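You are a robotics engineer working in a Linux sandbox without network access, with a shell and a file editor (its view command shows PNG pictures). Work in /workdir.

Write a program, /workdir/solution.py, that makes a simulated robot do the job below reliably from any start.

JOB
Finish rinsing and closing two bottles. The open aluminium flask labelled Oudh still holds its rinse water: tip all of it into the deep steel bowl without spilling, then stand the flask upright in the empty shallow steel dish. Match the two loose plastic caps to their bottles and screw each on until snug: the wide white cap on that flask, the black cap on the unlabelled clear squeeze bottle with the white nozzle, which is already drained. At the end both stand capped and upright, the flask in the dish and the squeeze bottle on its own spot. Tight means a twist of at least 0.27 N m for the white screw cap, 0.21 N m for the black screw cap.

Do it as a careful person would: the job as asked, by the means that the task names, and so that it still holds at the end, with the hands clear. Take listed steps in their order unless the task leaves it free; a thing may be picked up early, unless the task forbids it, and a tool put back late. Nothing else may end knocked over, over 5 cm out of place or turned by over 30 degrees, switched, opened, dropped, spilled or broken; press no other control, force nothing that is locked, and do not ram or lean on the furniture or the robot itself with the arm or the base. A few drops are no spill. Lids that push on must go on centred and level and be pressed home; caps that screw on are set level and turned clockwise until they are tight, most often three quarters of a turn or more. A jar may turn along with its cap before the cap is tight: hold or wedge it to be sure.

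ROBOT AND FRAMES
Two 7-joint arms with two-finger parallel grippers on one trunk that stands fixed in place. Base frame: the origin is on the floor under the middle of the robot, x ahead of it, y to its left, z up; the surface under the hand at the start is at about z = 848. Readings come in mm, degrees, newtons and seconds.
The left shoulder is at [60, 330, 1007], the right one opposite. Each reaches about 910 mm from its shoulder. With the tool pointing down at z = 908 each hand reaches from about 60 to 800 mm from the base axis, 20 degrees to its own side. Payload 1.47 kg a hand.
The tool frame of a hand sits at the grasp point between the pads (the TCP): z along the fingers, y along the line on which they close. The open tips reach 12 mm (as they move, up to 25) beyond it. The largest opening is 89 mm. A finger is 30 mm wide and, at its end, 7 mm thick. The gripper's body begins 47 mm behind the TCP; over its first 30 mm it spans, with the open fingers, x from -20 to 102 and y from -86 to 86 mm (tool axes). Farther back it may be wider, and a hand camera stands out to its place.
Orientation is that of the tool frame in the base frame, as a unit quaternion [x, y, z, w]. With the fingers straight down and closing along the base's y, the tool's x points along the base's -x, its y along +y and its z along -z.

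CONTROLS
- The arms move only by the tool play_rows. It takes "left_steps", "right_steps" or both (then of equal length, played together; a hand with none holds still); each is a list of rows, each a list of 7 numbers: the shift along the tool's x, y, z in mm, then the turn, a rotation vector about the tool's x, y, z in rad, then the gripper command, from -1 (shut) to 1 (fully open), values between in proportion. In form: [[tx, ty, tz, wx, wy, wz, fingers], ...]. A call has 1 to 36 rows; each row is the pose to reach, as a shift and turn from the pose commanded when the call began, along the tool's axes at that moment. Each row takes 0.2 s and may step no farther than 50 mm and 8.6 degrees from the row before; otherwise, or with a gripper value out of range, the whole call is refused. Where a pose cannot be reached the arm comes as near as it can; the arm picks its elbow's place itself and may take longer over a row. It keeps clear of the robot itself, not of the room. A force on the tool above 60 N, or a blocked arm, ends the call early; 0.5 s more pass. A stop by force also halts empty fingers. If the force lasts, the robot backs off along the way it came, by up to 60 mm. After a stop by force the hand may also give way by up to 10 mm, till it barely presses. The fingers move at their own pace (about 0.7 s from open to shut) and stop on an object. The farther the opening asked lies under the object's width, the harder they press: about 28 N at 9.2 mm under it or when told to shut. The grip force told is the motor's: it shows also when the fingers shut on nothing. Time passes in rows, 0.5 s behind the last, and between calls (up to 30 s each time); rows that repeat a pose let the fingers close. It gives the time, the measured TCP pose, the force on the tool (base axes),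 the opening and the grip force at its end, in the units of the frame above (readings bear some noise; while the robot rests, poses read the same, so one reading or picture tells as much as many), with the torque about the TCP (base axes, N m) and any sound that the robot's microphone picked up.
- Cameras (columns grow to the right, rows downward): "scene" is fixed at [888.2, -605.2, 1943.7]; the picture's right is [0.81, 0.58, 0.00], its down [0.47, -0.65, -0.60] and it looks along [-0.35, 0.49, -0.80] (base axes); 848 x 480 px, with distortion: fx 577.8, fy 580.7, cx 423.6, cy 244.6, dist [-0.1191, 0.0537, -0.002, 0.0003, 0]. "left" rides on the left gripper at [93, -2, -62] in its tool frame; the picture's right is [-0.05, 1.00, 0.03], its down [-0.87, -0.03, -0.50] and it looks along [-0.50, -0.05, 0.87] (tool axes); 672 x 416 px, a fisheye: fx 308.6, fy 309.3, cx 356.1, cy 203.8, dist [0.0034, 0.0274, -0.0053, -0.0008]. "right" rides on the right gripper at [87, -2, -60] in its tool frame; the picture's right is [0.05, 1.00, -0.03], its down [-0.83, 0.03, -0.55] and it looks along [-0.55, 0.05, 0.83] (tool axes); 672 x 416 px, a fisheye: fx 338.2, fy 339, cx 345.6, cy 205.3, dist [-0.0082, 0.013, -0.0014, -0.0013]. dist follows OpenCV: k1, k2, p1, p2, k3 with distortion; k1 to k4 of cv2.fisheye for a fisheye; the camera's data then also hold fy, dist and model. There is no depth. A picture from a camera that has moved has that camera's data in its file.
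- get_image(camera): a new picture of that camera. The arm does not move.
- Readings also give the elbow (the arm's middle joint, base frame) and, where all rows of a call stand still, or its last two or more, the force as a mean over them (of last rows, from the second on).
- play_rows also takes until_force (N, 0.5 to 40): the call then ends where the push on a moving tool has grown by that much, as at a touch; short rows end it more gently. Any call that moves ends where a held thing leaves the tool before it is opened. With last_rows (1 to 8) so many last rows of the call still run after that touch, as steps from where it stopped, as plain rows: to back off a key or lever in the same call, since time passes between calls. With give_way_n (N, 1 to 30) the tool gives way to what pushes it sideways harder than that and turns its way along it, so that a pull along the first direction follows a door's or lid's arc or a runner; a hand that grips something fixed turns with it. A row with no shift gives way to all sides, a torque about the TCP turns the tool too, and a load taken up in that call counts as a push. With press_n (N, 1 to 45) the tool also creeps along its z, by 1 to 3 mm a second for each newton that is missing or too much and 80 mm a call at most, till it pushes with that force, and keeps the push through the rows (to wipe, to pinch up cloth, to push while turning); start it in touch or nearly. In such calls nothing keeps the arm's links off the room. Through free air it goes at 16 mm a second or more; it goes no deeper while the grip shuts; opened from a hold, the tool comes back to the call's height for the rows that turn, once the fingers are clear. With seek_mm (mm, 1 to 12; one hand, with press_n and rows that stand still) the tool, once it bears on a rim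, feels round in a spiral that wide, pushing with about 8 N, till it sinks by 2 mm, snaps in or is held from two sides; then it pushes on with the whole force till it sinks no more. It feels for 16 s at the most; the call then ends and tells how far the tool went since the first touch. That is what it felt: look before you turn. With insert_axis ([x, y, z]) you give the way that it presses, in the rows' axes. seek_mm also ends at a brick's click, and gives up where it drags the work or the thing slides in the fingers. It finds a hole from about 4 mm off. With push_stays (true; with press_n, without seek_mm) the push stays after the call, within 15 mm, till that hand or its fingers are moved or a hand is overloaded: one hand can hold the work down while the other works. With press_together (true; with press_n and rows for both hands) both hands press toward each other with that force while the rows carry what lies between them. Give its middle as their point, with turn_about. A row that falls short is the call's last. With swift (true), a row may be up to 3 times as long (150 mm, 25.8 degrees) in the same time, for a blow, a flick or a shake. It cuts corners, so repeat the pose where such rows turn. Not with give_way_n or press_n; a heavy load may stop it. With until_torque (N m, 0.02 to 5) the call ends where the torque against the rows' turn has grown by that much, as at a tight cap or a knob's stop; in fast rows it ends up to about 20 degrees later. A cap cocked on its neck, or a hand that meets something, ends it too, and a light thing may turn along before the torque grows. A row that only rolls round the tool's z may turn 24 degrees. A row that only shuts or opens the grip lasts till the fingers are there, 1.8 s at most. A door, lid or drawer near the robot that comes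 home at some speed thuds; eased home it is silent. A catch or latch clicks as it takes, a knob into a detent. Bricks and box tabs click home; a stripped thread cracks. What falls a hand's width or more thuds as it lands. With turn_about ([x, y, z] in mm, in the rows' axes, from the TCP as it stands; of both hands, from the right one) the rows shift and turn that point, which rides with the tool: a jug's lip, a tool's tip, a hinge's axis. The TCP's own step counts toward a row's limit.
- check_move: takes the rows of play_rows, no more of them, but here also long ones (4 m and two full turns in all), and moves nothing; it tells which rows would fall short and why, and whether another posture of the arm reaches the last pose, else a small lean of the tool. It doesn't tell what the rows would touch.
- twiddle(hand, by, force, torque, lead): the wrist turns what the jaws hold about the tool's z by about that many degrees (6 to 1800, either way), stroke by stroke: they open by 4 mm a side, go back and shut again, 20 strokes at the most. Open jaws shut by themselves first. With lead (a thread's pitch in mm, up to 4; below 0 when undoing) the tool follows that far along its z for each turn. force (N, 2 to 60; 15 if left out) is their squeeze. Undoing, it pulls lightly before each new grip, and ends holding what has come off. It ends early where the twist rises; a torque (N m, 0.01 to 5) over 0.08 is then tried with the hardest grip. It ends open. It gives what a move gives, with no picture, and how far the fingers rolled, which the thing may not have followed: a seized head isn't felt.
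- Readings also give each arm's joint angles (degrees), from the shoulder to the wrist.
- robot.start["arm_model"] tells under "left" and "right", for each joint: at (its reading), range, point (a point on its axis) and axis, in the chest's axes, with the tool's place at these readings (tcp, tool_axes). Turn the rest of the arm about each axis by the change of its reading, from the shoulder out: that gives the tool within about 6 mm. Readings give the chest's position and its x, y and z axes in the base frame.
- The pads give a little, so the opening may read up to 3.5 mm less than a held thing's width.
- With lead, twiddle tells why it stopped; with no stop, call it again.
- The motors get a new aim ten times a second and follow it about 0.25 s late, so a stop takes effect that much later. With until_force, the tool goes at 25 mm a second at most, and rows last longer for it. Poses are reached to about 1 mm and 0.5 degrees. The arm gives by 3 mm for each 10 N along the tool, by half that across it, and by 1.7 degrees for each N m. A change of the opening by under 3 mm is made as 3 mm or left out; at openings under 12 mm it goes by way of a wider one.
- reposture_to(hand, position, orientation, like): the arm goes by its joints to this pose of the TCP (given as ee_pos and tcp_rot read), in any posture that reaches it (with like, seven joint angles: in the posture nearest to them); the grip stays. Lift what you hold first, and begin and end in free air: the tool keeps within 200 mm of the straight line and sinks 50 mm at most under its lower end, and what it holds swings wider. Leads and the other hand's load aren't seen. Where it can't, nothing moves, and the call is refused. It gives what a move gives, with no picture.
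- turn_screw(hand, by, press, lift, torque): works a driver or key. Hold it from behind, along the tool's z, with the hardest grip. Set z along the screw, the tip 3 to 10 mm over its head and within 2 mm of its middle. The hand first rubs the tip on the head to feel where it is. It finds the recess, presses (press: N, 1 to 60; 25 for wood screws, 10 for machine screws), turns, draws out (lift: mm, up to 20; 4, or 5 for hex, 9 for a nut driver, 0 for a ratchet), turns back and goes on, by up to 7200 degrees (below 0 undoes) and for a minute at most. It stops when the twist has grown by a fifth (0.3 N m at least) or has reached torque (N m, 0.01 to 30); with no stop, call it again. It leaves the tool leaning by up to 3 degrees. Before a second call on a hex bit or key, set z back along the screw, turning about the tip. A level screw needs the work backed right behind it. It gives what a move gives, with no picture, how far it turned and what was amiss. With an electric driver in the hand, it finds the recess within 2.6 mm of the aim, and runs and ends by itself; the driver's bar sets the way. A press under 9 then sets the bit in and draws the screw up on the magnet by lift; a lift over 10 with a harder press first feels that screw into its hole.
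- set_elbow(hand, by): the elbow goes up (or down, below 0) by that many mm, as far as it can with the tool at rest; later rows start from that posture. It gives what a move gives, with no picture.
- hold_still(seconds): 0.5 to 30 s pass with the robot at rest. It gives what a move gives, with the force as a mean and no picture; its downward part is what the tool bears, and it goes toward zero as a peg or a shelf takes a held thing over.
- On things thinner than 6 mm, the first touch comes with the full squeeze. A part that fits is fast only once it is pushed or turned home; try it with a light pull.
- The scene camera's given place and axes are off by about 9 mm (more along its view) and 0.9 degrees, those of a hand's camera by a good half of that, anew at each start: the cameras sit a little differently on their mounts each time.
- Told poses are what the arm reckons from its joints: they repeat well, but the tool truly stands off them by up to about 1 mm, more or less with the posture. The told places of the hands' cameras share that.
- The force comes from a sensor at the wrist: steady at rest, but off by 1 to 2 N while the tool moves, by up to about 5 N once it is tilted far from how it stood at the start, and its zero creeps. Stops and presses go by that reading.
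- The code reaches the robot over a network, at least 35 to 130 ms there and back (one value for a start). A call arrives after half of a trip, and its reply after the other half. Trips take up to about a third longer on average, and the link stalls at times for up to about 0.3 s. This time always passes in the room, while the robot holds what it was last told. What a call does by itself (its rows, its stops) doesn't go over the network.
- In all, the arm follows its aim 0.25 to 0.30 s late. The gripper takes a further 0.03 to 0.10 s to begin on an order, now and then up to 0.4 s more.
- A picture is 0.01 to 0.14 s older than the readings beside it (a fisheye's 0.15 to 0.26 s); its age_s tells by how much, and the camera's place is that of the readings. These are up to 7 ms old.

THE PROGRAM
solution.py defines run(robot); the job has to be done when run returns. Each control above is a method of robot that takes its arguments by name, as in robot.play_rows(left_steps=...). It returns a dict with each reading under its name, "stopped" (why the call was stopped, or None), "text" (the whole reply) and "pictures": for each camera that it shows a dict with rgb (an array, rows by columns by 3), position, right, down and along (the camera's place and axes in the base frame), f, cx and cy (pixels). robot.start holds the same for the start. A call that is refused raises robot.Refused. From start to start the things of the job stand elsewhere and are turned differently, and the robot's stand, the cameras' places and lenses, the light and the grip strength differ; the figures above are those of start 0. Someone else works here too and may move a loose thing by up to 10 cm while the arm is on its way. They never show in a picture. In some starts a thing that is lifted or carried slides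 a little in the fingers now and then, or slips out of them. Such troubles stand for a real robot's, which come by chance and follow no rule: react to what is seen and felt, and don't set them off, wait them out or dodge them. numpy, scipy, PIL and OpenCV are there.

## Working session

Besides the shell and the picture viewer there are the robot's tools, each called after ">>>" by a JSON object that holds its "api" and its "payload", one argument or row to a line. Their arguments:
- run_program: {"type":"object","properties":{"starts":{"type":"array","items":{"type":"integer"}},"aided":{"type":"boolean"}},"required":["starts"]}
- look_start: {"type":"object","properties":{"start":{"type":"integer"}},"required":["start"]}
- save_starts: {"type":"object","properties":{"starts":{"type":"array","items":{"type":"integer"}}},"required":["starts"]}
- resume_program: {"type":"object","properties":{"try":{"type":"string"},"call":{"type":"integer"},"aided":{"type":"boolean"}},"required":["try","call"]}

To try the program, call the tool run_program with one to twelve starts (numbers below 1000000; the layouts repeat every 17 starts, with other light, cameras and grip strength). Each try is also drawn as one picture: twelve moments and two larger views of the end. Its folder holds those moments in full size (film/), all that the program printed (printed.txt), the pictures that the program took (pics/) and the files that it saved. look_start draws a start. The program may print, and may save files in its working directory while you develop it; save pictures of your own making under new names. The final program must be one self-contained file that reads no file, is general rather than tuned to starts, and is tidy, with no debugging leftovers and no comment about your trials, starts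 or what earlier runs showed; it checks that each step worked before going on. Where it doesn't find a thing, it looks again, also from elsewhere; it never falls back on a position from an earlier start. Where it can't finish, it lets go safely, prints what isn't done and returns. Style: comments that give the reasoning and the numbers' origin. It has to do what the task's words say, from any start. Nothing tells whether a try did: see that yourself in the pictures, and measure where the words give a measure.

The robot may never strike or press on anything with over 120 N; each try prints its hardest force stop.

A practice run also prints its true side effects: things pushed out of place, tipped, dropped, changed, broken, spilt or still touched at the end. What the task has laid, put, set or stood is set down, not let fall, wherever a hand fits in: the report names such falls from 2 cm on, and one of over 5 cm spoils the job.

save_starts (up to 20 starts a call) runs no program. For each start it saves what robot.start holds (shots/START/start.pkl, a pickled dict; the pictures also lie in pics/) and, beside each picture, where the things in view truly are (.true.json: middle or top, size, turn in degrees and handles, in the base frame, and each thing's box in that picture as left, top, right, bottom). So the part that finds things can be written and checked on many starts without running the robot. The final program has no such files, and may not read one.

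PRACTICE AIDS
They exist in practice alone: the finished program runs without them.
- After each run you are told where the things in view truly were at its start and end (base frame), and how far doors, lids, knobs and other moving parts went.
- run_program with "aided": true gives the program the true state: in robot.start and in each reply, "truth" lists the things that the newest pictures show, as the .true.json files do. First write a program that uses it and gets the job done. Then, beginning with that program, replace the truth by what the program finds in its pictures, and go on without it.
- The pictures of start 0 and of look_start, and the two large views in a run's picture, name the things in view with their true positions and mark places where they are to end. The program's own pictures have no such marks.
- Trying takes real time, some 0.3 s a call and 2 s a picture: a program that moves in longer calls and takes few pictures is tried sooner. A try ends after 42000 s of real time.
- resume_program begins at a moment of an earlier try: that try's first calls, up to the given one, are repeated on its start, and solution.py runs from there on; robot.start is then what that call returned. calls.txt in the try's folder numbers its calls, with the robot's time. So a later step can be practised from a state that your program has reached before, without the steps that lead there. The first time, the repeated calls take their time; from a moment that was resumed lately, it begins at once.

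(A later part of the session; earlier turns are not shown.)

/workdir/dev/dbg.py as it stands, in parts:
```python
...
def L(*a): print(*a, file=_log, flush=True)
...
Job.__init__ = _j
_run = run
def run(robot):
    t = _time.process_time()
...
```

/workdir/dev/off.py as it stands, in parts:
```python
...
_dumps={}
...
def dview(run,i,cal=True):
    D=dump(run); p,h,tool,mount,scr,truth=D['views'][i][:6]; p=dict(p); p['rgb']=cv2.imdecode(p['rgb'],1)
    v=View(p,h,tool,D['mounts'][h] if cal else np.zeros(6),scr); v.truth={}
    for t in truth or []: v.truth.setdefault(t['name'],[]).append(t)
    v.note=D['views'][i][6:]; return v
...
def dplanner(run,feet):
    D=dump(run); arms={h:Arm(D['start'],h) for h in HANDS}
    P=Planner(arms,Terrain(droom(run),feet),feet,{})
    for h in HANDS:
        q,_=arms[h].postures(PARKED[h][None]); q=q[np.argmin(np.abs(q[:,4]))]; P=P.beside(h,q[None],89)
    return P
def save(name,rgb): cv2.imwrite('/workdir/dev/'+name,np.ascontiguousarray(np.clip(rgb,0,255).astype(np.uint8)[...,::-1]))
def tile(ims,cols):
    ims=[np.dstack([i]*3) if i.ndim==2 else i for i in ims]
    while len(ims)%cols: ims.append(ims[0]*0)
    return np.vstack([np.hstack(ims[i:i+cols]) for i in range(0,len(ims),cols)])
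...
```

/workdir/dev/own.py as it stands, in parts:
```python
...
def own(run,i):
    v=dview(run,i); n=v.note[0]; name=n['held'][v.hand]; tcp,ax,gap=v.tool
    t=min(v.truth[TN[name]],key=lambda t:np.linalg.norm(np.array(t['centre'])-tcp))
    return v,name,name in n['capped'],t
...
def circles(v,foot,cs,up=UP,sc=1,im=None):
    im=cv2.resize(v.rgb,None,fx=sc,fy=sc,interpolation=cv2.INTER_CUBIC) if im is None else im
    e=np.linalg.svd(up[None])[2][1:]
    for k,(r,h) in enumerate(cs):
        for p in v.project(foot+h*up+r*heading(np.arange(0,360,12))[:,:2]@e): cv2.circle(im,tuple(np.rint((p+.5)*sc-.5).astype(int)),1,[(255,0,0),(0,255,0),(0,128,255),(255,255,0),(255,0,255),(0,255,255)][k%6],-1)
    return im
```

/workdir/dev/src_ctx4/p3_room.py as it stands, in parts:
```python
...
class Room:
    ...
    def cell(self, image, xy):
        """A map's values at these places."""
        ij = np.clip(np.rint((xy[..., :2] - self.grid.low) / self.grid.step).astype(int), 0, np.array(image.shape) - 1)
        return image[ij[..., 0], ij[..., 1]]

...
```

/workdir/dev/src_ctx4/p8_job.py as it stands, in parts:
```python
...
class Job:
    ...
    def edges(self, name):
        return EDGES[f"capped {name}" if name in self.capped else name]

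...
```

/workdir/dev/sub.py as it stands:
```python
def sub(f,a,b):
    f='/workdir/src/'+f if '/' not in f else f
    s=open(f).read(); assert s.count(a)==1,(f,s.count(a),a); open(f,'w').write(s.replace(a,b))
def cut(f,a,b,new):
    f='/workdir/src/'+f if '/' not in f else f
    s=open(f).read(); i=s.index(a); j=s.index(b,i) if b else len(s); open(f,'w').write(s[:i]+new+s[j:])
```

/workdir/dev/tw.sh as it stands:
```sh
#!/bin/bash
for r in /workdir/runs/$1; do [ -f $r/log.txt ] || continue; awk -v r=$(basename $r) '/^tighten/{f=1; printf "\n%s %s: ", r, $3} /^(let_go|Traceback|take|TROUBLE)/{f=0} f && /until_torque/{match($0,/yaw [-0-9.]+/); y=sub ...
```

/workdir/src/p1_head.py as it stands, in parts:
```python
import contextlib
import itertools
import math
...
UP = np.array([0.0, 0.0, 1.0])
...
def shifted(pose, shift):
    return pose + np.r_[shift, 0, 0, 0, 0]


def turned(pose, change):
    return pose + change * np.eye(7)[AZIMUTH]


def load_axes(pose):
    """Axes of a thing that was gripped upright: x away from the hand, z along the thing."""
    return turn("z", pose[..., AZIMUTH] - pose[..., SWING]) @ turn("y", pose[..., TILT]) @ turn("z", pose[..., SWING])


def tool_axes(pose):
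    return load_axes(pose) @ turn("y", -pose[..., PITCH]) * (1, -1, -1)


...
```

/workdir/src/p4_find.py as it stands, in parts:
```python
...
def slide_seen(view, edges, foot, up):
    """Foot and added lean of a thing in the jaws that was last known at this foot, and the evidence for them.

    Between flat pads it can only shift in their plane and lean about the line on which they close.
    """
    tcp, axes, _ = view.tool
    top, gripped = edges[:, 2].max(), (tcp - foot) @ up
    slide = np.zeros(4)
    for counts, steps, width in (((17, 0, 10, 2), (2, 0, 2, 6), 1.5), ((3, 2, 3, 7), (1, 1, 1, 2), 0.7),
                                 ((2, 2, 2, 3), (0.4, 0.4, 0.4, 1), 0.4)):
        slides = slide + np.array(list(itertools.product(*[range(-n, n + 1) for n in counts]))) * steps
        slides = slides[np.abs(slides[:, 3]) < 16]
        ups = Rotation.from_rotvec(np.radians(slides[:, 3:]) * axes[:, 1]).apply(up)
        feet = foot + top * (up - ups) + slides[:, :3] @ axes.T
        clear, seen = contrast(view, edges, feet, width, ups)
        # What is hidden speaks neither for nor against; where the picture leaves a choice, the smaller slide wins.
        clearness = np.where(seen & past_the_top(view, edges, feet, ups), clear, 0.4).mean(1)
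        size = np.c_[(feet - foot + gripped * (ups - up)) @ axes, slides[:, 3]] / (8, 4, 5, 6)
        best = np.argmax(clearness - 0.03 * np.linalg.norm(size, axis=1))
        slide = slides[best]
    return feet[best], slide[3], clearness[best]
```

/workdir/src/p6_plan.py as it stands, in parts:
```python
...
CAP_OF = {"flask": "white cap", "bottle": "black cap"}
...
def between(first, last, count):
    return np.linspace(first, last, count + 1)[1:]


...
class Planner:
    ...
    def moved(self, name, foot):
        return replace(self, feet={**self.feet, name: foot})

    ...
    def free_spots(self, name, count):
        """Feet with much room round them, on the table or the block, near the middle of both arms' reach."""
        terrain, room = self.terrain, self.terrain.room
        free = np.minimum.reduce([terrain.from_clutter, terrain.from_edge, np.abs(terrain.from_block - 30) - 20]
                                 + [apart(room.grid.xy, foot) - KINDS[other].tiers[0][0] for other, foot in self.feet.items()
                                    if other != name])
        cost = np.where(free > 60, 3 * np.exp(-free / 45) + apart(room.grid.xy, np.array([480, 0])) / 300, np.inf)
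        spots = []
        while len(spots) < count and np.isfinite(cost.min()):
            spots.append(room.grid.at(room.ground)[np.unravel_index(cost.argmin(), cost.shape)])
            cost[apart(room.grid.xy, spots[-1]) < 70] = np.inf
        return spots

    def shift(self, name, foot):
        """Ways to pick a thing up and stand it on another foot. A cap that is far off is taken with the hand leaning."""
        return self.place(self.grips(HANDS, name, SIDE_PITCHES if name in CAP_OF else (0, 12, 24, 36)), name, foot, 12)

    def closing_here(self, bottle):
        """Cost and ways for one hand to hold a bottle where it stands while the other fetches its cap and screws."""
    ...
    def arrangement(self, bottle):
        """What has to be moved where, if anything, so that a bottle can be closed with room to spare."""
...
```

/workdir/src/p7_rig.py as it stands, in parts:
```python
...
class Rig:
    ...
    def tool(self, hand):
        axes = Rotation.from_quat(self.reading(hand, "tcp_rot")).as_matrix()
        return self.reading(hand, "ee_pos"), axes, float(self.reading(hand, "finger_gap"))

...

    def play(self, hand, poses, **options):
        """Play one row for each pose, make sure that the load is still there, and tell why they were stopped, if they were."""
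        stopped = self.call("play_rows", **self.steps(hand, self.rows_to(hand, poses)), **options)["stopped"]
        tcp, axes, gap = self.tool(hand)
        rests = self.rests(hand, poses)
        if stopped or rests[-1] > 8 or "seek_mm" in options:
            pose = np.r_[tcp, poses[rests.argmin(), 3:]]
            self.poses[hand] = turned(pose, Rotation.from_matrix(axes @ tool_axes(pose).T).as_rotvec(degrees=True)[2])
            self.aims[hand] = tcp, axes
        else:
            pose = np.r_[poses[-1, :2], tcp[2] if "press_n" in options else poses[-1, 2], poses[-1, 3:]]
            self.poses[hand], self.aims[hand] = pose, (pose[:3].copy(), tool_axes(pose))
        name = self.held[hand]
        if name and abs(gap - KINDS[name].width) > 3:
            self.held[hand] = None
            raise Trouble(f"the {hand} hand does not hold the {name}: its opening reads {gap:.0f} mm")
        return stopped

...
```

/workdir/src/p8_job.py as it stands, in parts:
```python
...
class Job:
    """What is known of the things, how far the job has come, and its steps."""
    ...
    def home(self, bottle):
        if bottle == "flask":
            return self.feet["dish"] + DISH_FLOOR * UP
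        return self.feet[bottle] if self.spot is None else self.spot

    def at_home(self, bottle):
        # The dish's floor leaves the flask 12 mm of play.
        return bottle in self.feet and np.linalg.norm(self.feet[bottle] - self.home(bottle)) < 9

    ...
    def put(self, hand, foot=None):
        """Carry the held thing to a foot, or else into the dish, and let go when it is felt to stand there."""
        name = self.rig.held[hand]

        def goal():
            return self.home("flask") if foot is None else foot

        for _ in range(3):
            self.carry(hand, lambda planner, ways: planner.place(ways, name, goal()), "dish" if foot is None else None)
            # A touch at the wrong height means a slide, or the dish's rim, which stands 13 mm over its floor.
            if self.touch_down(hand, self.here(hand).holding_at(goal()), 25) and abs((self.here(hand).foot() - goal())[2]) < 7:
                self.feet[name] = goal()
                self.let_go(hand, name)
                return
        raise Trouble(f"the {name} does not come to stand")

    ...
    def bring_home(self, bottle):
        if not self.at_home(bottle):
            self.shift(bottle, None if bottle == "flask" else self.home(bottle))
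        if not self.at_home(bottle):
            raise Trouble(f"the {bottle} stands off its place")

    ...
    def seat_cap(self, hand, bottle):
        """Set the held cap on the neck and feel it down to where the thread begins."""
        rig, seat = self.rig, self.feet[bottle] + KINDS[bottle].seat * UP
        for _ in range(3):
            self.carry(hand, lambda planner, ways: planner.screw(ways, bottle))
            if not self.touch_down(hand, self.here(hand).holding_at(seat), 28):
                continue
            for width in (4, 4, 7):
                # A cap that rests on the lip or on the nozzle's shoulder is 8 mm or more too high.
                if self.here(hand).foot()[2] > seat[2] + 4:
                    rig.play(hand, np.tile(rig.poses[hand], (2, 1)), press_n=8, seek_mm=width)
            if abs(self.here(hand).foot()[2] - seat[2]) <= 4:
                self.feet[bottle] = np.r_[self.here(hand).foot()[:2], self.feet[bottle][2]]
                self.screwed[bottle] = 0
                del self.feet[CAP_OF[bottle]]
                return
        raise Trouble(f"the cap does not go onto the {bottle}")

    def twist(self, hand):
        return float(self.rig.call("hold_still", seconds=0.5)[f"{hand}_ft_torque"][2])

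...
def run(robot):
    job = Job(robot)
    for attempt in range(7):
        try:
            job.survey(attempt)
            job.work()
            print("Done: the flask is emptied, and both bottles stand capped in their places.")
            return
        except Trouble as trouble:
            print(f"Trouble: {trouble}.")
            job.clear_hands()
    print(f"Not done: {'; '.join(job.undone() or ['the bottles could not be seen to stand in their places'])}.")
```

```bash
cd /workdir && cp -r src dev/src_ctx5 && cat > /tmp/e.py <<'EOF'
exec(open('/workdir/dev/sub.py').read())
sub('p6_plan.py','''        free = np.minimum.reduce([terrain.from_clutter, terrain.from_edge, np.abs(terrain.from_block - 30) - 20]
''','''        # The block's top rounds off within 25 mm of its outline, and beside the block the hands need room.
        from_slope = np.maximum(-terrain.from_block - 8, terrain.from_block - 50)
        free = np.minimum.reduce([terrain.from_clutter, terrain.from_edge, from_slope]
''')
sub('p7_rig.py','''    def play(self, hand, poses, **options):''','''    def adopt(self, hand, pose):
        """Take the readings for the hand's aim and pose, with this pose's pitch and tilt."""
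        tcp, axes, _ = self.tool(hand)
        pose = np.r_[tcp, pose[3:]]
        self.poses[hand] = turned(pose, Rotation.from_matrix(axes @ tool_axes(pose).T).as_rotvec(degrees=True)[2])
        self.aims[hand] = tcp, axes

    def play(self, hand, poses, **options):''')
sub('p7_rig.py','''        tcp, axes, gap = self.tool(hand)
        rests = self.rests(hand, poses)
        if stopped or rests[-1] > 8 or "seek_mm" in options:
            pose = np.r_[tcp, poses[rests.argmin(), 3:]]
            self.poses[hand] = turned(pose, Rotation.from_matrix(axes @ tool_axes(pose).T).as_rotvec(degrees=True)[2])
            self.aims[hand] = tcp, axes
''','''        tcp, _, gap = self.tool(hand)
        rests = self.rests(hand, poses)
        if stopped or rests[-1] > 8 or "seek_mm" in options:
            self.adopt(hand, poses[rests.argmin()])
''')
sub('p8_job.py','''                del self.feet[CAP_OF[bottle]]
                return
''','''                del self.feet[CAP_OF[bottle]]
                return
            # Only in free air does the hand show where the seeking has left its aim.
            rig.play(hand, between(rig.poses[hand], shifted(rig.poses[hand], 20 * UP), 5))
            rig.adopt(hand, rig.poses[hand])
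''')
sub('p4_find.py','(8, 4, 5, 6)','(8, 4, 5, 9)')
sub('p8_job.py','''        if not self.at_home(bottle):
            self.shift(bottle, None if bottle == "flask" else self.home(bottle))
''','''        for _ in range(3):
            if not self.at_home(bottle):
                self.shift(bottle, None if bottle == "flask" else self.home(bottle))
''')
EOF
python /tmp/e.py; cat dev/held.py; cat dev/own.py; grep -h -- "-> find" runs/018_start0/log.txt | head; grep -h "arrangement" runs/018*/log.txt
```

```text
exec(open('/workdir/dev/own.py').read())
def known(v):
    n=v.note[0]; tcp,ax,gap=v.tool; name=n['held'][v.hand]
    az=bearing(ax[:,1])+90; foot=tcp+turn('z',az)@n['offsets'][v.hand]
    return ('capped ' if name in n['capped'] else '')+name,foot
def cases(kind,pat='017*'):
    for run,i,name in list(owns(pat)):
        if name!=kind.replace('capped ',''): continue
        if len(_dumps)>1: _dumps.clear()
        v,name,c,t=own(run,i); k,foot=known(v)
        if k==kind and t['tilt']<30: yield run,i,v,foot,t
exec(open('/workdir/dev/off.py').read())
TN={'flask':'aluminium flask','bottle':'plain plastic bottle','white cap':'white screw cap','black cap':'black screw cap'}
def own(run,i):
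    v=dview(run,i); n=v.note[0]; name=n['held'][v.hand]; tcp,ax,gap=v.tool
    t=min(v.truth[TN[name]],key=lambda t:np.linalg.norm(np.array(t['centre'])-tcp))
    return v,name,name in n['capped'],t
def owns(pat='017*'):
    for run in sorted(os.path.basename(os.path.dirname(f)) for f in glob.glob(f'/workdir/runs/{pat}/dump.pkl')):
        for i,V in enumerate(dump(run)['views']):
            if len(V)>6 and V[6]['held'][V[1]]: yield run,i,V[6]['held'][V[1]]
        _dumps.clear()
def circles(v,foot,cs,up=UP,sc=1,im=None):
    im=cv2.resize(v.rgb,None,fx=sc,fy=sc,interpolation=cv2.INTER_CUBIC) if im is None else im
    e=np.linalg.svd(up[None])[2][1:]
    for k,(r,h) in enumerate(cs):
        for p in v.project(foot+h*up+r*heading(np.arange(0,360,12))[:,:2]@e): cv2.circle(im,tuple(np.rint((p+.5)*sc-.5).astype(int)),1,[(255,0,0),(0,255,0),(0,128,255),(255,255,0),(255,0,255),(0,255,255)][k%6],-1)
    return im
  -> find [813.7  96.3 719.3]
  -> find [638.3 -23.8 719.3]
  -> find [703.2 103.  719.3]
  -> find [ 421.9 -152.2  848. ]
  -> find [711.6 194.7 719.3]
  -> find [ 496.7 -193.5  848. ]
arrangement flask
  -> arrangement {'flask': array([452.,  80., 848.])}
arrangement bottle
  -> arrangement {}
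arrangement flask
  -> arrangement {}
arrangement bottle
  -> arrangement {'bottle': array([464. ,  80. , 720.9]), 'black cap': array([568. , -72. , 720.9])}
arrangement flask
  -> arrangement {'flask': array([464. ,  88. , 843.3])}
arrangement flask
  -> arrangement {'flask': array([460. ,  88. , 843.2])}
arrangement bottle
  -> arrangement {}
arrangement flask
  -> arrangement {'flask': array([440. , -36. , 834.2])}
arrangement bottle
  -> arrangement {}
arrangement flask
  -> arrangement {'flask': array([496. ,  64. , 840.3]), 'white cap': array([ 476. , -120. ,  840.3])}
arrangement flask
  -> arrangement {}
arrangement bottle
  -> arrangement {}
arrangement flask
  -> arrangement {'flask': array([476. ,  76. , 846.4])}
arrangement bottle
  -> arrangement {}
```

```bash
cd /workdir && cat > dev/arr.py <<'EOF'
exec(open('/workdir/dev/off.py').read())
import re
def logfeet(run):
    F={}; L=open(f'/workdir/runs/{run}/log.txt').read().split('\n'); name=None
    for l in L:
        if l.startswith('find '): name=l[5:].split(' .')[0]
        if l.startswith('  -> find') and name not in F: F[name]=np.array(l.split('[')[1].rstrip(']').split(),float)
    return F
if __name__=='__main__':
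  for run in sys.argv[1:]:
    F=logfeet(run); P=dplanner(run,F); P=P.moved('flask',F['dish']+4*UP)
    t=time.process_time(); A=P.arrangement('flask'); dt=time.process_time()-t
    for k,f in A.items(): P=P.moved(k,f)
    print(run,{k:(f,P.terrain.room.cell(P.terrain.from_block,f).round()) for k,f in A.items()},'%.1f'%P.closing_here('flask')[0],'%.0fs'%dt,flush=True); _dumps.clear()
EOF
python dev/arr.py 018_start0 018_start4 018_start6 018_start12 018_start13 017_start14 017_start15 016_start5 016_start9 015_start1 2>&1 | tail -20
```

```text
018_start0 {'flask': (array([452.,  76., 848.]), np.float64(-71.0))} 4.5 18s
018_start4 {'flask': (array([460.  , -92.  , 840.57]), np.float64(-84.0)), 'white cap': (array([696. ,  40. , 711.4]), np.float64(149.0))} 3.0 20s
018_start6 {'flask': (array([432.  ,   0.  , 846.44]), np.float64(-93.0))} 4.7 20s
018_start12 {'flask': (array([468.  ,  96.  , 843.21]), np.float64(-72.0))} 3.5 20s
018_start13 {'flask': (array([440.  , 100.  , 834.22]), np.float64(-72.0))} 2.6 22s
Traceback (most recent call last):
  File "/workdir/dev/arr.py", line 11, in <module>
    F=logfeet(run); P=dplanner(run,F); P=P.moved('flask',F['dish']+4*UP)
                                                         ~^^^^^^^^
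KeyError: 'dish'
```

```bash
cd /workdir && cat > /tmp/e.py <<'EOF'
exec(open('/workdir/dev/sub.py').read())
sub('p1_head.py','import contextlib\n','''"""Empty the flask into the bowl, stand it in the dish, and screw the caps onto flask and squeeze bottle.

The hands' cameras survey the table, calibrate themselves on the patterned cloth that covers the block on it, and
find each thing by its round edges. A model of both arms picks hands, grips and ways that have room. Each bottle is
held by one hand while the other screws; where both cannot reach it, it is closed at a free spot and carried back.
Every step is checked by sight or touch. After any trouble the hands are cleared and the table is surveyed anew.

Lengths are in mm and angles in degrees, in the base frame unless said otherwise.
"""

import contextlib
''')
sub('p8_job.py','''        except Trouble as trouble:
            print(f"Trouble: {trouble}.")
''','''        except Exception as trouble:
            # Pictures on which a fit breaks down are met like any other trouble: by looking again.
            print(f"Trouble: {trouble}.")
''')
EOF
python /tmp/e.py; python - <<'EOF'
s=open('/workdir/dev/dbg.py').read()
if '_ch =' not in s:
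    s=s.replace('_run = run\n','''_ch = Job.clear_hands
def _c2(self):
    import sys
    if not isinstance(sys.exc_info()[1], Trouble): L(traceback.format_exc()); print("EXCEPTION", traceback.format_exc()[-300:])
    _ch(self)
Job.clear_hands = _c2
_run = run
''')
    open('/workdir/dev/dbg.py','w').write(s)
EOF
dev/build.sh; python -m pyflakes solution.py | head
```

```text
1622 solution.py
python3.13: No module named pyflakes
```

>>> {"api": "run_program", "payload": {
  "starts": [11,15,16,14,18,20],
  "aided": true
}}

```text
start 11: the program ran to its end; ended at 760 s after 348 calls; force stops 0; side effects: none; picture: runs/019_start11/film.png
truly, at the start (base frame, mm): aluminium flask middle [580.0, -101.0, 785.0], turned -83.0 degrees; steel wash bowl middle [622.0, 11.0, 756.0], turned 131.0 degrees; steel drip dish middle [468.0, -94.0, 732.0], turned -83.0 degrees; plain plastic bottle middle [861.0, 154.0, 899.0], turned -83.0 degrees
truly, at the end (base frame, mm): aluminium flask middle [468.0, -94.0, 789.0], turned -82.0 degrees; steel wash bowl middle [622.0, 11.0, 756.0], turned 131.0 degrees; steel drip dish middle [468.0, -94.0, 732.0], turned -83.0 degrees; plain plastic bottle middle [862.0, 155.0, 899.0], turned -101.0 degrees
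truly, parts that move: syringe plunger slides from 0 (shut) to 58 (open) mm: -0 at the start, -0 to -0 on the way, -0 at the end; atomiser button slides from 0 (shut) to 6 (open) mm: -0 at the start, -0 to -0 on the way, -0 at the end; oil pump slides from 0 (shut) to 13 (open) mm: -0 at the start, -0 to -0 on the way, -0 at the end; gift case lid turns from 0 (shut) to 105 (open) degrees: -0 at the start, -0 to -0 on the way, -0 at the end; kitchen scale tare button slides from 0 (shut) to 2 (open) mm: -0 at the start, -0 to -0 on the way, -0 at the end
The white cap is tight: 0.52 N m after 284 degrees.
The black cap is tight: 0.35 N m after 441 degrees.
Done: the flask is emptied, and both bottles stand capped in their places.
robot 760 s, cpu 99 s, 540 MB

start 15: the program ran to its end; ended at 617 s after 293 calls; force stops 0; side effects: none; picture: runs/019_start15/film.png
truly, at the start (base frame, mm): aluminium flask middle [700.0, 75.0, 780.0], turned 95.0 degrees; steel wash bowl middle [663.0, -53.0, 751.0], turned 0.0 degrees; steel drip dish middle [811.0, 65.0, 727.0], turned 95.0 degrees; plain plastic bottle middle [412.0, -173.0, 894.0], turned 95.0 degrees; white nozzle middle [412.0, -173.0, 940.0], turned 95.0 degrees; roller plug middle [378.0, -86.0, 854.0], turned -38.0 degrees; roll-on bottle middle [344.0, 11.0, 881.0], turned 95.0 degrees; black screw cap middle [486.0, -217.0, 861.0], turned 95.0 degrees; oil pump middle [299.0, 423.0, 907.0], slid to -0.0 (shut 0.0, open 13.0); atomiser button middle [442.0, 342.0, 816.0], slid to -0.0 (shut 0.0, open 6.0); glass stirring rod middle [313.0, 283.0, 778.0], turned 36.0 degrees; steel tumbler middle [301.0, 275.0, 753.0], turned 36.0 degrees; rose water atomiser middle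 [442.0, 342.0, 761.0], turned 80.0 degrees; pump bottle middle [285.0, 422.0, 800.0], turned 95.0 degrees
truly, at the end (base frame, mm): aluminium flask middle [811.0, 65.0, 784.0], turned 109.0 degrees; steel wash bowl middle [663.0, -53.0, 751.0], turned 0.0 degrees; steel drip dish middle [811.0, 65.0, 727.0], turned 95.0 degrees; plain plastic bottle middle [412.0, -173.0, 894.0], turned 95.0 degrees; oil pump middle [299.0, 423.0, 907.0], slid to -0.0 (shut 0.0, open 13.0); black screw cap middle [412.0, -173.0, 942.0], turned 5.0 degrees; pump bottle middle [285.0, 422.0, 800.0], turned 95.0 degrees; atomiser button middle [442.0, 342.0, 816.0], slid to -0.0 (shut 0.0, open 6.0); glass stirring rod middle [313.0, 283.0, 778.0], turned 36.0 degrees; black screw cap middle [539.0, -453.0, 812.0], turned 99.0 degrees; steel tumbler middle [301.0, 275.0, 753.0], turned 36.0 degrees; rose water atomiser middle [442.0, 342.0, 761.0], turned 80.0 degrees; black screw cap middle [518.0, -545.0, 812.0], turned 97.0 degrees; gift case lid middle [280.0, 576.0, 755.0], turned to -0.0 degrees (shut 0.0, open 105.0); roller plug middle [378.0, -86.0, 854.0], turned -38.0 degrees
truly, parts that move: oil pump slides from 0 (shut) to 13 (open) mm: -0 at the start, -0 to -0 on the way, -0 at the end; atomiser button slides from 0 (shut) to 6 (open) mm: -0 at the start, -0 to -0 on the way, -0 at the end; syringe plunger slides from 0 (shut) to 58 (open) mm: -0 at the start, -0 to -0 on the way, -0 at the end; gift case lid turns from 0 (shut) to 105 (open) degrees: -0 at the start, -0 to -0 on the way, -0 at the end
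The white cap is tight: 0.48 N m after 273 degrees.
The black cap is tight: 0.42 N m after 452 degrees.
Done: the flask is emptied, and both bottles stand capped in their places.
robot 617 s, cpu 73 s, 455 MB

start 16: the program ran to its end; ended at 681 s after 316 calls; force stops 0; side effects: none; picture: runs/019_start16/film.png
truly, at the start (base frame, mm): aluminium flask middle [528.0, -156.0, 775.0], turned -90.0 degrees; steel wash bowl middle [603.0, -19.0, 746.0], turned -1.0 degrees; steel drip dish middle [418.0, -136.0, 722.0], turned -90.0 degrees; plain plastic bottle middle [837.0, 65.0, 889.0], turned -90.0 degrees
truly, at the end (base frame, mm): aluminium flask middle [418.0, -136.0, 779.0], turned -137.0 degrees; steel wash bowl middle [603.0, -19.0, 746.0], turned -1.0 degrees; steel drip dish middle [418.0, -136.0, 722.0], turned -90.0 degrees; plain plastic bottle middle [838.0, 63.0, 889.0], turned -90.0 degrees; white screw cap middle [418.0, -136.0, 836.0], turned -1.0 degrees
truly, parts that move: syringe plunger slides from 0 (shut) to 58 (open) mm: -0 at the start, -0 to -0 on the way, -0 at the end; atomiser button slides from 0 (shut) to 6 (open) mm: -0 at the start, -0 to -0 on the way, -0 at the end; oil pump slides from 0 (shut) to 13 (open) mm: -0 at the start, -0 to -0 on the way, -0 at the end
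The white cap is tight: 0.47 N m after 270 degrees.
The black cap is tight: 0.39 N m after 435 degrees.
Done: the flask is emptied, and both bottles stand capped in their places.
robot 681 s, cpu 96 s, 446 MB

start 14: the program ran to its end; ended at 632 s after 291 calls; force stops 0; side effects: none; picture: runs/019_start14/film.png
truly, at the start (base frame, mm): aluminium flask middle [691.0, 58.0, 780.0], turned 86.0 degrees; steel wash bowl middle [603.0, -54.0, 751.0], turned 15.0 degrees; steel drip dish middle [799.0, 30.0, 727.0], turned 86.0 degrees; plain plastic bottle middle [367.0, -140.0, 894.0], turned 86.0 degrees; white nozzle middle [367.0, -140.0, 940.0], turned 86.0 degrees; black screw cap middle [433.0, -195.0, 861.0], turned 86.0 degrees; roller plug middle [348.0, -48.0, 854.0], turned -48.0 degrees; roll-on bottle middle [330.0, 53.0, 881.0], turned 86.0 degrees; black screw cap middle [446.0, -436.0, 812.0], turned 89.0 degrees
truly, at the end (base frame, mm): aluminium flask middle [797.0, 32.0, 784.0], turned 71.0 degrees; steel wash bowl middle [603.0, -54.0, 751.0], turned 15.0 degrees; steel drip dish middle [799.0, 30.0, 727.0], turned 86.0 degrees; plain plastic bottle middle [366.0, -139.0, 894.0], turned 86.0 degrees; oil pump middle [353.0, 467.0, 907.0], slid to -0.0 (shut 0.0, open 13.0); black screw cap middle [366.0, -139.0, 942.0], turned 11.0 degrees; black screw cap middle [446.0, -436.0, 812.0], turned 89.0 degrees; pump bottle middle [339.0, 468.0, 800.0], turned 86.0 degrees; black screw cap middle [410.0, -524.0, 812.0], turned 88.0 degrees; glass stirring rod middle [292.0, 350.0, 778.0], turned 121.0 degrees; atomiser button middle [479.0, 357.0, 816.0], slid to -0.0 (shut 0.0, open 6.0); steel tumbler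 middle [300.0, 338.0, 753.0], turned 121.0 degrees; black screw cap middle [434.0, -616.0, 812.0], turned 86.0 degrees; attar stock bottle middle [446.0, -436.0, 764.0], turned 89.0 degrees; attar stock bottle middle [410.0, -524.0, 764.0], turned 88.0 degrees; rose water atomiser middle [479.0, 357.0, 761.0], turned 112.0 degrees
truly, parts that move: atomiser button slides from 0 (shut) to 6 (open) mm: -0 at the start, -0 to -0 on the way, -0 at the end; oil pump slides from 0 (shut) to 13 (open) mm: -0 at the start, -0 to -0 on the way, -0 at the end; gift case lid turns from 0 (shut) to 105 (open) degrees: -0 at the start, -0 to -0 on the way, -0 at the end; syringe plunger slides from 0 (shut) to 58 (open) mm: -0 at the start, -0 to -0 on the way, -0 at the end
The white cap is tight: 0.50 N m after 273 degrees.
The black cap is tight: 0.35 N m after 453 degrees.
Done: the flask is emptied, and both bottles stand capped in their places.
robot 632 s, cpu 95 s, 446 MB

start 18: the program ran to its end; ended at 628 s after 295 calls; force stops 0; side effects: none; picture: runs/019_start18/film.png
truly, at the start (base frame, mm): aluminium flask middle [740.0, 70.0, 769.0], turned 97.0 degrees; steel wash bowl middle [705.0, -69.0, 741.0], turned -71.0 degrees; steel drip dish middle [852.0, 63.0, 717.0], turned 97.0 degrees; plain plastic bottle middle [459.0, -185.0, 884.0], turned 97.0 degrees; white nozzle middle [459.0, -185.0, 930.0], turned 97.0 degrees; roller plug middle [423.0, -99.0, 844.0], turned -37.0 degrees; roll-on bottle middle [386.0, -3.0, 871.0], turned 97.0 degrees; black screw cap middle [534.0, -227.0, 851.0], turned 97.0 degrees; oil pump middle [331.0, 408.0, 897.0], slid to -0.0 (shut 0.0, open 13.0); glass stirring rod middle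 [382.0, 271.0, 767.0], turned 131.0 degrees; atomiser button middle [523.0, 314.0, 806.0], slid to -0.0 (shut 0.0, open 6.0)
truly, at the end (base frame, mm): aluminium flask middle [851.0, 63.0, 773.0], turned 100.0 degrees; steel wash bowl middle [705.0, -69.0, 741.0], turned -71.0 degrees; steel drip dish middle [853.0, 63.0, 717.0], turned 97.0 degrees; plain plastic bottle middle [457.0, -186.0, 884.0], turned 94.0 degrees; oil pump middle [331.0, 408.0, 897.0], slid to -0.0 (shut 0.0, open 13.0); black screw cap middle [457.0, -186.0, 931.0], turned 3.0 degrees; pump bottle middle [317.0, 407.0, 790.0], turned 97.0 degrees; glass stirring rod middle [382.0, 271.0, 767.0], turned 131.0 degrees; atomiser button middle [523.0, 314.0, 806.0], slid to -0.0 (shut 0.0, open 6.0); gift case lid middle [316.0, 559.0, 744.0], turned to -0.0 degrees (shut 0.0, open 105.0); steel tumbler middle [392.0, 260.0, 743.0], turned 131.0 degrees; roller plug middle [423.0, -99.0, 844.0], turned -37.0 degrees
truly, parts that move: oil pump slides from 0 (shut) to 13 (open) mm: -0 at the start, -0 to -0 on the way, -0 at the end; atomiser button slides from 0 (shut) to 6 (open) mm: -0 at the start, -0 to -0 on the way, -0 at the end; kitchen scale tare button slides from 0 (shut) to 2 (open) mm: -0 at the start, -0 to -0 on the way, -0 at the end; gift case lid turns from 0 (shut) to 105 (open) degrees: -0 at the start, -0 to -0 on the way, -0 at the end; syringe plunger slides from 0 (shut) to 58 (open) mm: -0 at the start, -0 to -0 on the way, -0 at the end
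The white cap is tight: 0.51 N m after 274 degrees.
The black cap is tight: 0.36 N m after 454 degrees.
Done: the flask is emptied, and both bottles stand capped in their places.
robot 628 s, cpu 67 s, 457 MB

start 20: the program ran to its end; ended at 755 s after 352 calls; force stops 0; side effects: none; picture: runs/019_start20/film.png
truly, at the start (base frame, mm): aluminium flask middle [534.0, -194.0, 784.0], turned -94.0 degrees; steel wash bowl middle [618.0, -90.0, 756.0], turned -107.0 degrees; steel drip dish middle [425.0, -167.0, 732.0], turned -94.0 degrees; plain plastic bottle middle [858.0, 4.0, 899.0], turned -94.0 degrees
truly, at the end (base frame, mm): aluminium flask middle [426.0, -166.0, 788.0], turned -80.0 degrees; steel wash bowl middle [618.0, -90.0, 756.0], turned -107.0 degrees; steel drip dish middle [425.0, -167.0, 732.0], turned -94.0 degrees; plain plastic bottle middle [858.0, 2.0, 899.0], turned -83.0 degrees; white screw cap middle [426.0, -166.0, 845.0], turned 25.0 degrees
truly, parts that move: syringe plunger slides from 0 (shut) to 58 (open) mm: -0 at the start, -0 to -0 on the way, -0 at the end; atomiser button slides from 0 (shut) to 6 (open) mm: -0 at the start, -0 to -0 on the way, -0 at the end; oil pump slides from 0 (shut) to 13 (open) mm: -0 at the start, -0 to -0 on the way, -0 at the end
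The white cap is tight: 0.49 N m after 271 degrees.
The black cap is tight: 0.35 N m after 448 degrees.
Done: the flask is emptied, and both bottles stand capped in their places.
robot 755 s, cpu 98 s, 494 MB
```

View /workdir/runs/019_start11/film.png

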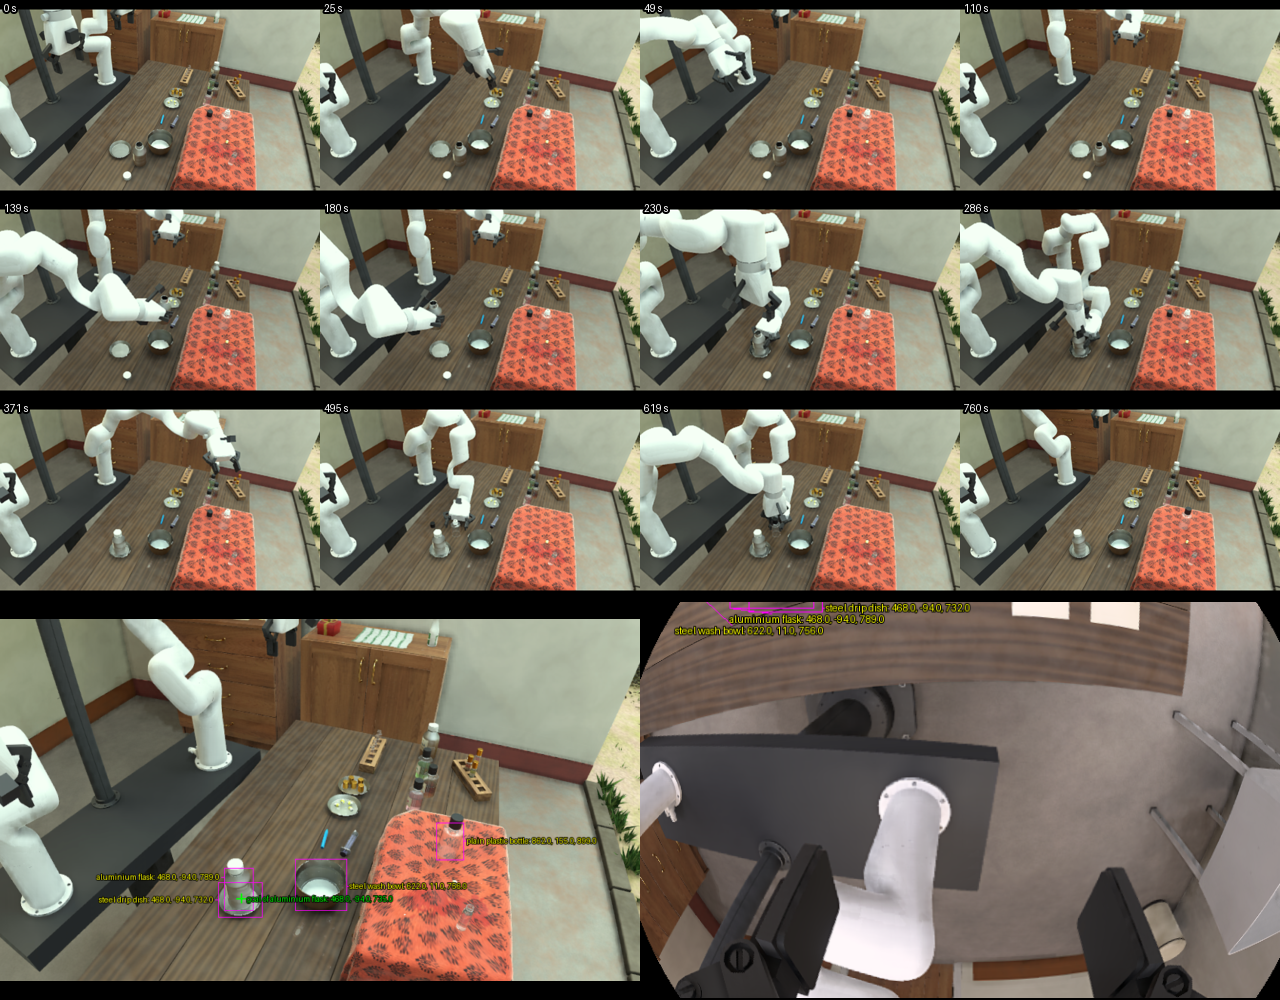

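```bash
cd /workdir; ls runs/019_start11 runs/019_start11/film; grep -c "has_slid True" runs/019*/log.txt; grep -c "seek_mm" runs/019*/log.txt; dev/tw.sh "019*"; grep -n "TRUE plain" runs/019_start11/log.txt | cut -c1-150
```

```text
runs/019_start11:
calls.txt
dump.pkl
film
film.png
log.txt
pics
printed.txt
solution.py

runs/019_start11/film:
00_0s.png
01_25s.png
02_49s.png
03_110s.png
04_139s.png
05_180s.png
06_230s.png
07_286s.png
08_371s.png
09_495s.png
10_619s.png
11_760s.png
runs/019_start11/log.txt:2
runs/019_start14/log.txt:0
runs/019_start15/log.txt:0
runs/019_start16/log.txt:0
runs/019_start18/log.txt:0
runs/019_start20/log.txt:4
runs/019_start11/log.txt:1
runs/019_start14/log.txt:0
runs/019_start15/log.txt:2
runs/019_start16/log.txt:2
runs/019_start18/log.txt:2
runs/019_start20/log.txt:2

019_start11 flask: 0 [244] 1 0 [244] 0 0 [244] 2 0 [S-77] 31 42 52 
019_start11 bottle: 1 [244] 2 1 [244] 2 2 [244] 2 2 [244] 2 1 [244] 2 2 [S-72] 4 6 26 37 
019_start14 flask: 1 [250] 2 1 [250] 2 2 [250] 2 1 [S-61] 23 51 
019_start14 bottle: 0 [223] 1 0 [223] 0 0 [223] 0 0 [223] 0 0 [223] 0 1 [S253] 3 23 36 
019_start15 flask: 1 [262] 0 0 [262] -1 -1 [262] -1 0 [S-49] 28 41 48 
019_start15 bottle: 1 [220] 2 0 [220] 1 1 [220] 0 1 [220] 1 1 [220] 0 1 [S250] 25 43 
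019_start16 flask: -1 [232] 1 0 [232] 0 0 [232] 1 0 [S-75] 30 41 47 
019_start16 bottle: 0 [238] 0 -1 [238] 0 0 [238] 0 0 [238] 1 0 [238] 0 0 [S-74] 15 30 39 
019_start18 flask: 0 [265] 1 0 [265] 1 0 [265] 0 -1 [S-45] 6 34 50 
019_start18 bottle: 0 [219] 1 0 [219] 0 0 [219] 1 0 [219] 0 0 [219] 0 0 [S248] 5 20 36 
019_start20 flask: 0 [226] 0 -1 [226] 1 0 [226] 1 1 [S-82] 35 44 50 
019_start20 bottle: -2 [-83] 0 -2 [-83] 0 0 [-83] 0 -1 [-83] 0 -1 [-83] 1 -1 [S-47] 6 20 34 
6:        TRUE plain plastic bottle [861.0, 154.0, 899.0] foot [854.0, 945.0] yaw -83.0 tilt 0
302:        TRUE plain plastic bottle [861.0, 154.0, 1019.0] foot [973.0, 1065.0] yaw -83.0 tilt 0
309:        TRUE plain plastic bottle [479.0, 28.0, 1019.0] foot [973.0, 1066.0] yaw -105.0 tilt 2
322:        TRUE plain plastic bottle [479.0, 30.0, 769.0] foot [724.0, 815.0] yaw -105.0 tilt 0
512:        TRUE plain plastic bottle [476.0, 35.0, 843.0] foot [796.0, 890.0] yaw -105.0 tilt 2
527:        TRUE plain plastic bottle [856.0, 159.0, 948.0] foot [901.0, 995.0] yaw -90.0 tilt 3
535:        TRUE plain plastic bottle [856.0, 160.0, 949.0] foot [898.0, 999.0] yaw -90.0 tilt 9
555:        TRUE plain plastic bottle [828.0, 155.0, 899.0] foot [854.0, 945.0] yaw -101.0 tilt 0
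585:        TRUE plain plastic bottle [828.0, 155.0, 935.0] foot [889.0, 981.0] yaw -101.0 tilt 0
593:        TRUE plain plastic bottle [861.0, 154.0, 945.0] foot [899.0, 990.0] yaw -101.0 tilt 0
```

```bash
cd /workdir && sed -n 500,600p runs/019_start11/log.txt | sed -E 's/  +/ /g; s/, /,/g' | cut -c1-230
```

```text
 293 t662 hold_s l [439.5 98.4 904.2] yaw -59.9 F [0.0,0.2,0.9] T [0.1,0.07,-0.01] g 88.8 q [27,-11,-4,153,112,33,-138] 
 view 46 left
has_moved bottle view46
 refine ['capped bottle'] [477.8 32.1 724.1] -> [477.7 31.8 724.1] 0.90
 -> has_moved True
 295 t669 play_r l [474.3 36.7 778.5] yaw -59.9 F [-0.3,0.9,0.9] T [0.05,0.05,-0.04] g 88.8 q [29,20,-2,138,136,42,-162] {'until_force': 6} 
 296 t671 play_r l [474.3 36.9 778.4] yaw -59.9 F [-0.4,1.0,0.8] T [0.03,0.03,-0.03] g 43.2 q [29,20,-2,139,136,42,-162] 
put left [861.6 154.2 852.8]
carry left . None
 297 t673 play_r l [475. 36.5 853.9] yaw -59.9 F [-0.1,0.7,0.2] T [0.01,0.03,-0.03] g 42.9 q [30,7,-1,141,127,34,-150] 
has_slid left
 298 t674 hold_s l [474.7 36.7 853.4] yaw -59.9 F [-0.2,0.8,0.3] T [0.01,0.03,-0.04] g 42.9 q [30,7,-1,141,127,34,-150] 
 TRUE plain plastic bottle [476.0,35.0,843.0] foot [796.0,890.0] yaw -105.0 tilt 2
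 TRUE black screw cap [475.0,37.0,891.0] foot [877.0,904.0] yaw 96.0 tilt 2
 view 47 left
 slide [-1.9 -0. 4.2] 5.0 0.52
 -> has_slid True
 300 t676 play_r l [474.8 36.9 853.6] yaw -60.0 F [-0.1,0.4,0.1] T [0.01,0.02,-0.02] g 42.9 q [31,7,0,139,122,27,-144] 
has_slid left
 301 t677 hold_s l [475.1 37.2 853.4] yaw -59.9 F [-0.1,0.4,0.3] T [0.04,0.03,-0.01] g 42.9 q [31,7,0,139,122,27,-144] 
 TRUE black screw cap [476.0,34.0,891.0] foot [877.0,904.0] yaw 96.0 tilt 3
 view 48 left
 slide [ 0. -0. -0.6] 0.0 0.52
 -> has_slid False
 303 t685 play_r l [858.7 156.4 956.9] yaw -44.9 F [-0.3,0.7,0.7] T [0.02,0.07,-0.03] g 42.9 q [15,51,-14,62,70,40,-80] 
has_slid left
 304 t686 hold_s l [858.7 156.3 956.6] yaw -44.9 F [-0.1,0.6,0.5] T [0.02,0.07,-0.04] g 42.9 q [15,51,-14,62,70,40,-80] 
 TRUE plain plastic bottle [856.0,159.0,948.0] foot [901.0,995.0] yaw -90.0 tilt 3
 TRUE black screw cap [858.0,157.0,996.0] foot [982.0,1010.0] yaw 111.0 tilt 3
 view 49 left
 slide [8.1 0.4 2.5] 6.0 0.56
 -> has_slid True
 306 t688 play_r l [859.3 156.8 956.3] yaw -44.9 F [0.0,0.5,0.6] T [0.03,0.07,-0.03] g 42.9 q [17,54,-19,56,62,45,-70] 
has_slid left
 307 t689 hold_s l [859.3 156.5 956.8] yaw -45.0 F [0.3,0.5,0.3] T [0.02,0.09,-0.06] g 42.9 q [17,54,-19,56,62,45,-70] 
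 TRUE plain plastic bottle [856.0,160.0,949.0] foot [898.0,999.0] yaw -90.0 tilt 9
 TRUE black screw cap [861.0,154.0,996.0] foot [980.0,1011.0] yaw 111.0 tilt 9
 view 50 left
 slide [ 5.8 -0.4 5. ] 4.0 0.58
 -> has_slid False
 309 t690 play_r l [859. 157.6 956.5] yaw -45.0 F [0.4,0.6,0.4] T [0.0,0.09,-0.07] g 42.9 q [17,54,-19,56,62,45,-70] 
has_slid left
 310 t692 hold_s l [859. 157.6 956.3] yaw -45.0 F [0.3,0.3,0.5] T [0.04,0.1,-0.05] g 42.9 q [17,54,-19,56,62,45,-70] 
 view 51 left
 slide [ 0.6 -0.2 0.4] 0.0 0.55
 -> has_slid False
 -> carry Way(left 0.9 lift [859,157,957,-45,47,0,0] q[17,54,-19,56,62,45,-70] | cross [858,158,957,-45,47,0,0] q[17,54,-19,56,63,45,-71] | lower [858,158,907,-45,47,0,0] q[16,56,-17,58,66,41,-76] | leave [809,207,1103,-45,47,0,0]
touch_down left [858.4 157.9 907.3 -45. 47. 0. 0. ] 25
 312 t693 play_r l [858.1 158.1 932.8] yaw -45.0 F [0.3,0.4,0.5] T [0.02,0.09,-0.05] g 42.9 q [17,55,-18,58,64,43,-73] {'until_force': 5} 
 313 t698 play_r l [858.1 157.7 910.6] yaw -45.0 F [0.5,0.1,1.6] T [0.05,0.07,-0.02] g 42.9 q [16,56,-16,58,64,41,-75] {'until_force': 3} stopped in row 19 (left hand): the force on the tool changed by as much as was asked; the co
 -> touch_down True
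let_go left bottle
 314 t699 play_r l [858. 157.8 911.1] yaw -45.0 F [0.1,0.4,0.9] T [0.05,0.11,-0.05] g 88.8 q [16,56,-16,58,64,41,-75] 
 315 t702 play_r l [ 808.5 208.3 1035.5] yaw -45.0 F [0.4,0.4,0.9] T [0.04,0.12,-0.05] g 88.8 q [16,36,-19,73,58,48,-73] 
 316 t703 hold_s l [ 808.8 207.9 1035.1] yaw -45.0 F [0.2,0.3,0.7] T [0.03,0.09,-0.04] g 88.8 q [16,36,-19,73,58,48,-73] 
 TRUE plain plastic bottle [828.0,155.0,899.0] foot [854.0,945.0] yaw -101.0 tilt 0
 TRUE black screw cap [828.0,155.0,947.0] foot [934.0,960.0] yaw 101.0 tilt 0
 view 52 left
has_moved bottle view52
 refine ['capped bottle'] [861.6 154.2 852.8] -> [864.7 153.1 852.8] 0.05
 refine ['capped bottle'] [828.6 154.2 852.8] -> [827.9 155.8 852.8] 0.94
 refine ['capped bottle'] [849.6 85.2 852.8] -> [848.9 84.6 852.8] 0.51
 refine ['capped bottle'] [798.6 190.2 852.8] -> [800. 189. 852.8] 0.41
 refine ['capped bottle'] [783.6 226.2 852.8] -> [785.2 225.8 852.8] 0.46
 -> has_moved True
 318 t705 play_r l [ 808.7 208.3 1102.2] yaw -44.9 F [0.2,0.3,0.8] T [0.04,0.09,-0.05] g 88.8 q [15,35,-20,64,54,55,-65] 
 319 t708 repost l [ 299.1 399.8 1149.7] yaw -0.2 F [1.1,-0.4,-0.4] T [0.07,0.19,0.0] g 88.8 q [-15,-41,0,122,0,99,-16] 
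shift bottle [861.6 154.2 852.8]
take Way(left 0.4 grip [824,161,907,-48,67,0,0] q[6,47,0,79,97,39,-118] | approach [777,213,1103,-48,67,0,0] q[4,23,-5,88,80,46,-97] | lift [824,161,942,-48,67,0,0] q[6,43,-1,79,94,39,-114] | cross [857,159,952,-48,67,0,0] q[7,50,
approach Way(left 0.4 grip [824,161,907,-48,67,0,0] q[6,47,0,79,97,39,-118] | approach [777,213,1103,-48,67,0,0] q[4,23,-5,88,80,46,-97] | lift [824,161,942,-48,67,0,0] q[6,43,-1,79,94,39,-114] | cross [857,159,952,-48,67,0,0] q[7
 320 t711 repost l [ 777.1 212.4 1103.6] yaw -48.3 F [-1.0,0.7,1.5] T [0.12,0.08,0.04] g 88.8 q [2,23,-3,87,78,45,-97] 
 321 t712 play_r l [ 777. 212.6 1103.3] yaw -47.9 F [-0.7,0.9,1.1] T [0.08,0.08,-0.01] g 88.8 q [2,23,-3,88,79,45,-97] 
 322 t714 play_r l [ 776.8 212. 1031.8] yaw -47.9 F [-0.7,0.7,1.4] T [0.11,0.11,0.01] g 88.8 q [1,27,0,92,86,43,-108] 
 323 t715 hold_s l [ 776.8 212.1 1032. ] yaw -47.9 F [-0.5,1.0,1.3] T [0.09,0.11,-0.03] g 88.8 q [1,27,0,92,86,43,-108] 
 view 53 left
has_moved bottle view53
 refine ['capped bottle'] [827.9 155.8 852.8] -> [828.1 155.6 852.8] 0.98
 -> has_moved True
 325 t722 play_r l [824.1 159.7 906.7] yaw -48.0 F [-0.5,0.9,1.3] T [0.09,0.11,-0.03] g 88.8 q [5,47,1,78,96,38,-118] {'until_force': 6} 
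 326 t723 play_r l [823.6 160.6 906.7] yaw -47.9 F [-0.8,0.7,1.5] T [0.12,0.1,0.02] g 43.9 q [5,47,1,78,96,38,-118] 
put left [861.6 154.2 852.8]
carry left . None
 327 t725 play_r l [823.2 160.7 942. ] yaw -47.9 F [-0.3,0.8,1.0] T [0.09,0.12,-0.04] g 43.9 q [5,43,0,79,93,38,-114] 
has_slid left
 328 t726 hold_s l [823.2 160.6 942. ] yaw -47.9 F [-0.4,0.9,1.0] T [0.08,0.11,-0.05] g 43.9 q [5,43,0,79,93,38,-114] 
 TRUE plain plastic bottle [828.0,155.0,935.0] foot [889.0,981.0] yaw -101.0 tilt 0
 TRUE black screw cap [828.0,155.0,983.0] foot [970.0,996.0] yaw 101.0 tilt 0
 view 54 left
 slide [ 0.1 0. -1.5] -1.0 0.80
 -> has_slid False
 330 t728 play_r l [856.8 159.4 951.6] yaw -47.9 F [-0.5,0.7,0.6] T [0.05,0.06,-0.02] g 43.9 q [6,50,-1,67,87,39,-105] 
has_slid left
 331 t729 hold_s l [856.6 159.3 951.8] yaw -47.9 F [-0.5,0.7,1.1] T [0.11,0.11,-0.02] g 43.9 q [6,50,-1,67,87,39,-105] 
 TRUE plain plastic bottle [861.0,154.0,945.0] foot [899.0,990.0] yaw -101.0 tilt 0
 TRUE black screw cap [861.0,154.0,992.0] foot [979.0,1005.0] yaw 101.0 tilt 0
 view 55 left
 slide [-0.1 0.4 -1.9] -1.0 0.81
 -> has_slid False
 -> carry Way(left 0.3 lift [824,160,942,-48,67,0,0] q[5,43,0,79,93,38,-114] | cross [857,159,952,-48,67,0,0] q[6,50,-2,67,88,39,-105] | lower [857,159,907,-48,67,0,0] q[5,54,0,67,91,39,-111] | leave [810,211,1103,-48,67,0,0] q[4,
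touch_down left [857.1 159.2 906.7 -48. 67. 0. 0. ] 25
 333 t731 play_r l [857. 159.1 932. ] yaw -47.9 F [-0.4,0.6,1.2] T [0.12,0.12,0.0] g 43.9 q [6,52,0,67,89,38,-108] {'until_force': 5} 
```

```bash
cd /workdir && cat > /tmp/a.py <<'EOF'
exec(open('/workdir/dev/own.py').read())
run='019_start11'; ims=[]
for i in (47,49,50,54):
    v=dview(run,i); n=v.note[0]; pose=n['poses'][v.hand]; foot=pose[:3]+load_axes(pose)@n['offsets'][v.hand]; up=load_axes(pose)[:,2]
    im=circles(v,foot,[(12.6,106),(12.6,81),(22,60),(22,0)],up,1)
    ims.append(im)
save('m.png',tile(ims,2))
EOF
python /tmp/a.py
```

```text
(no output)
```

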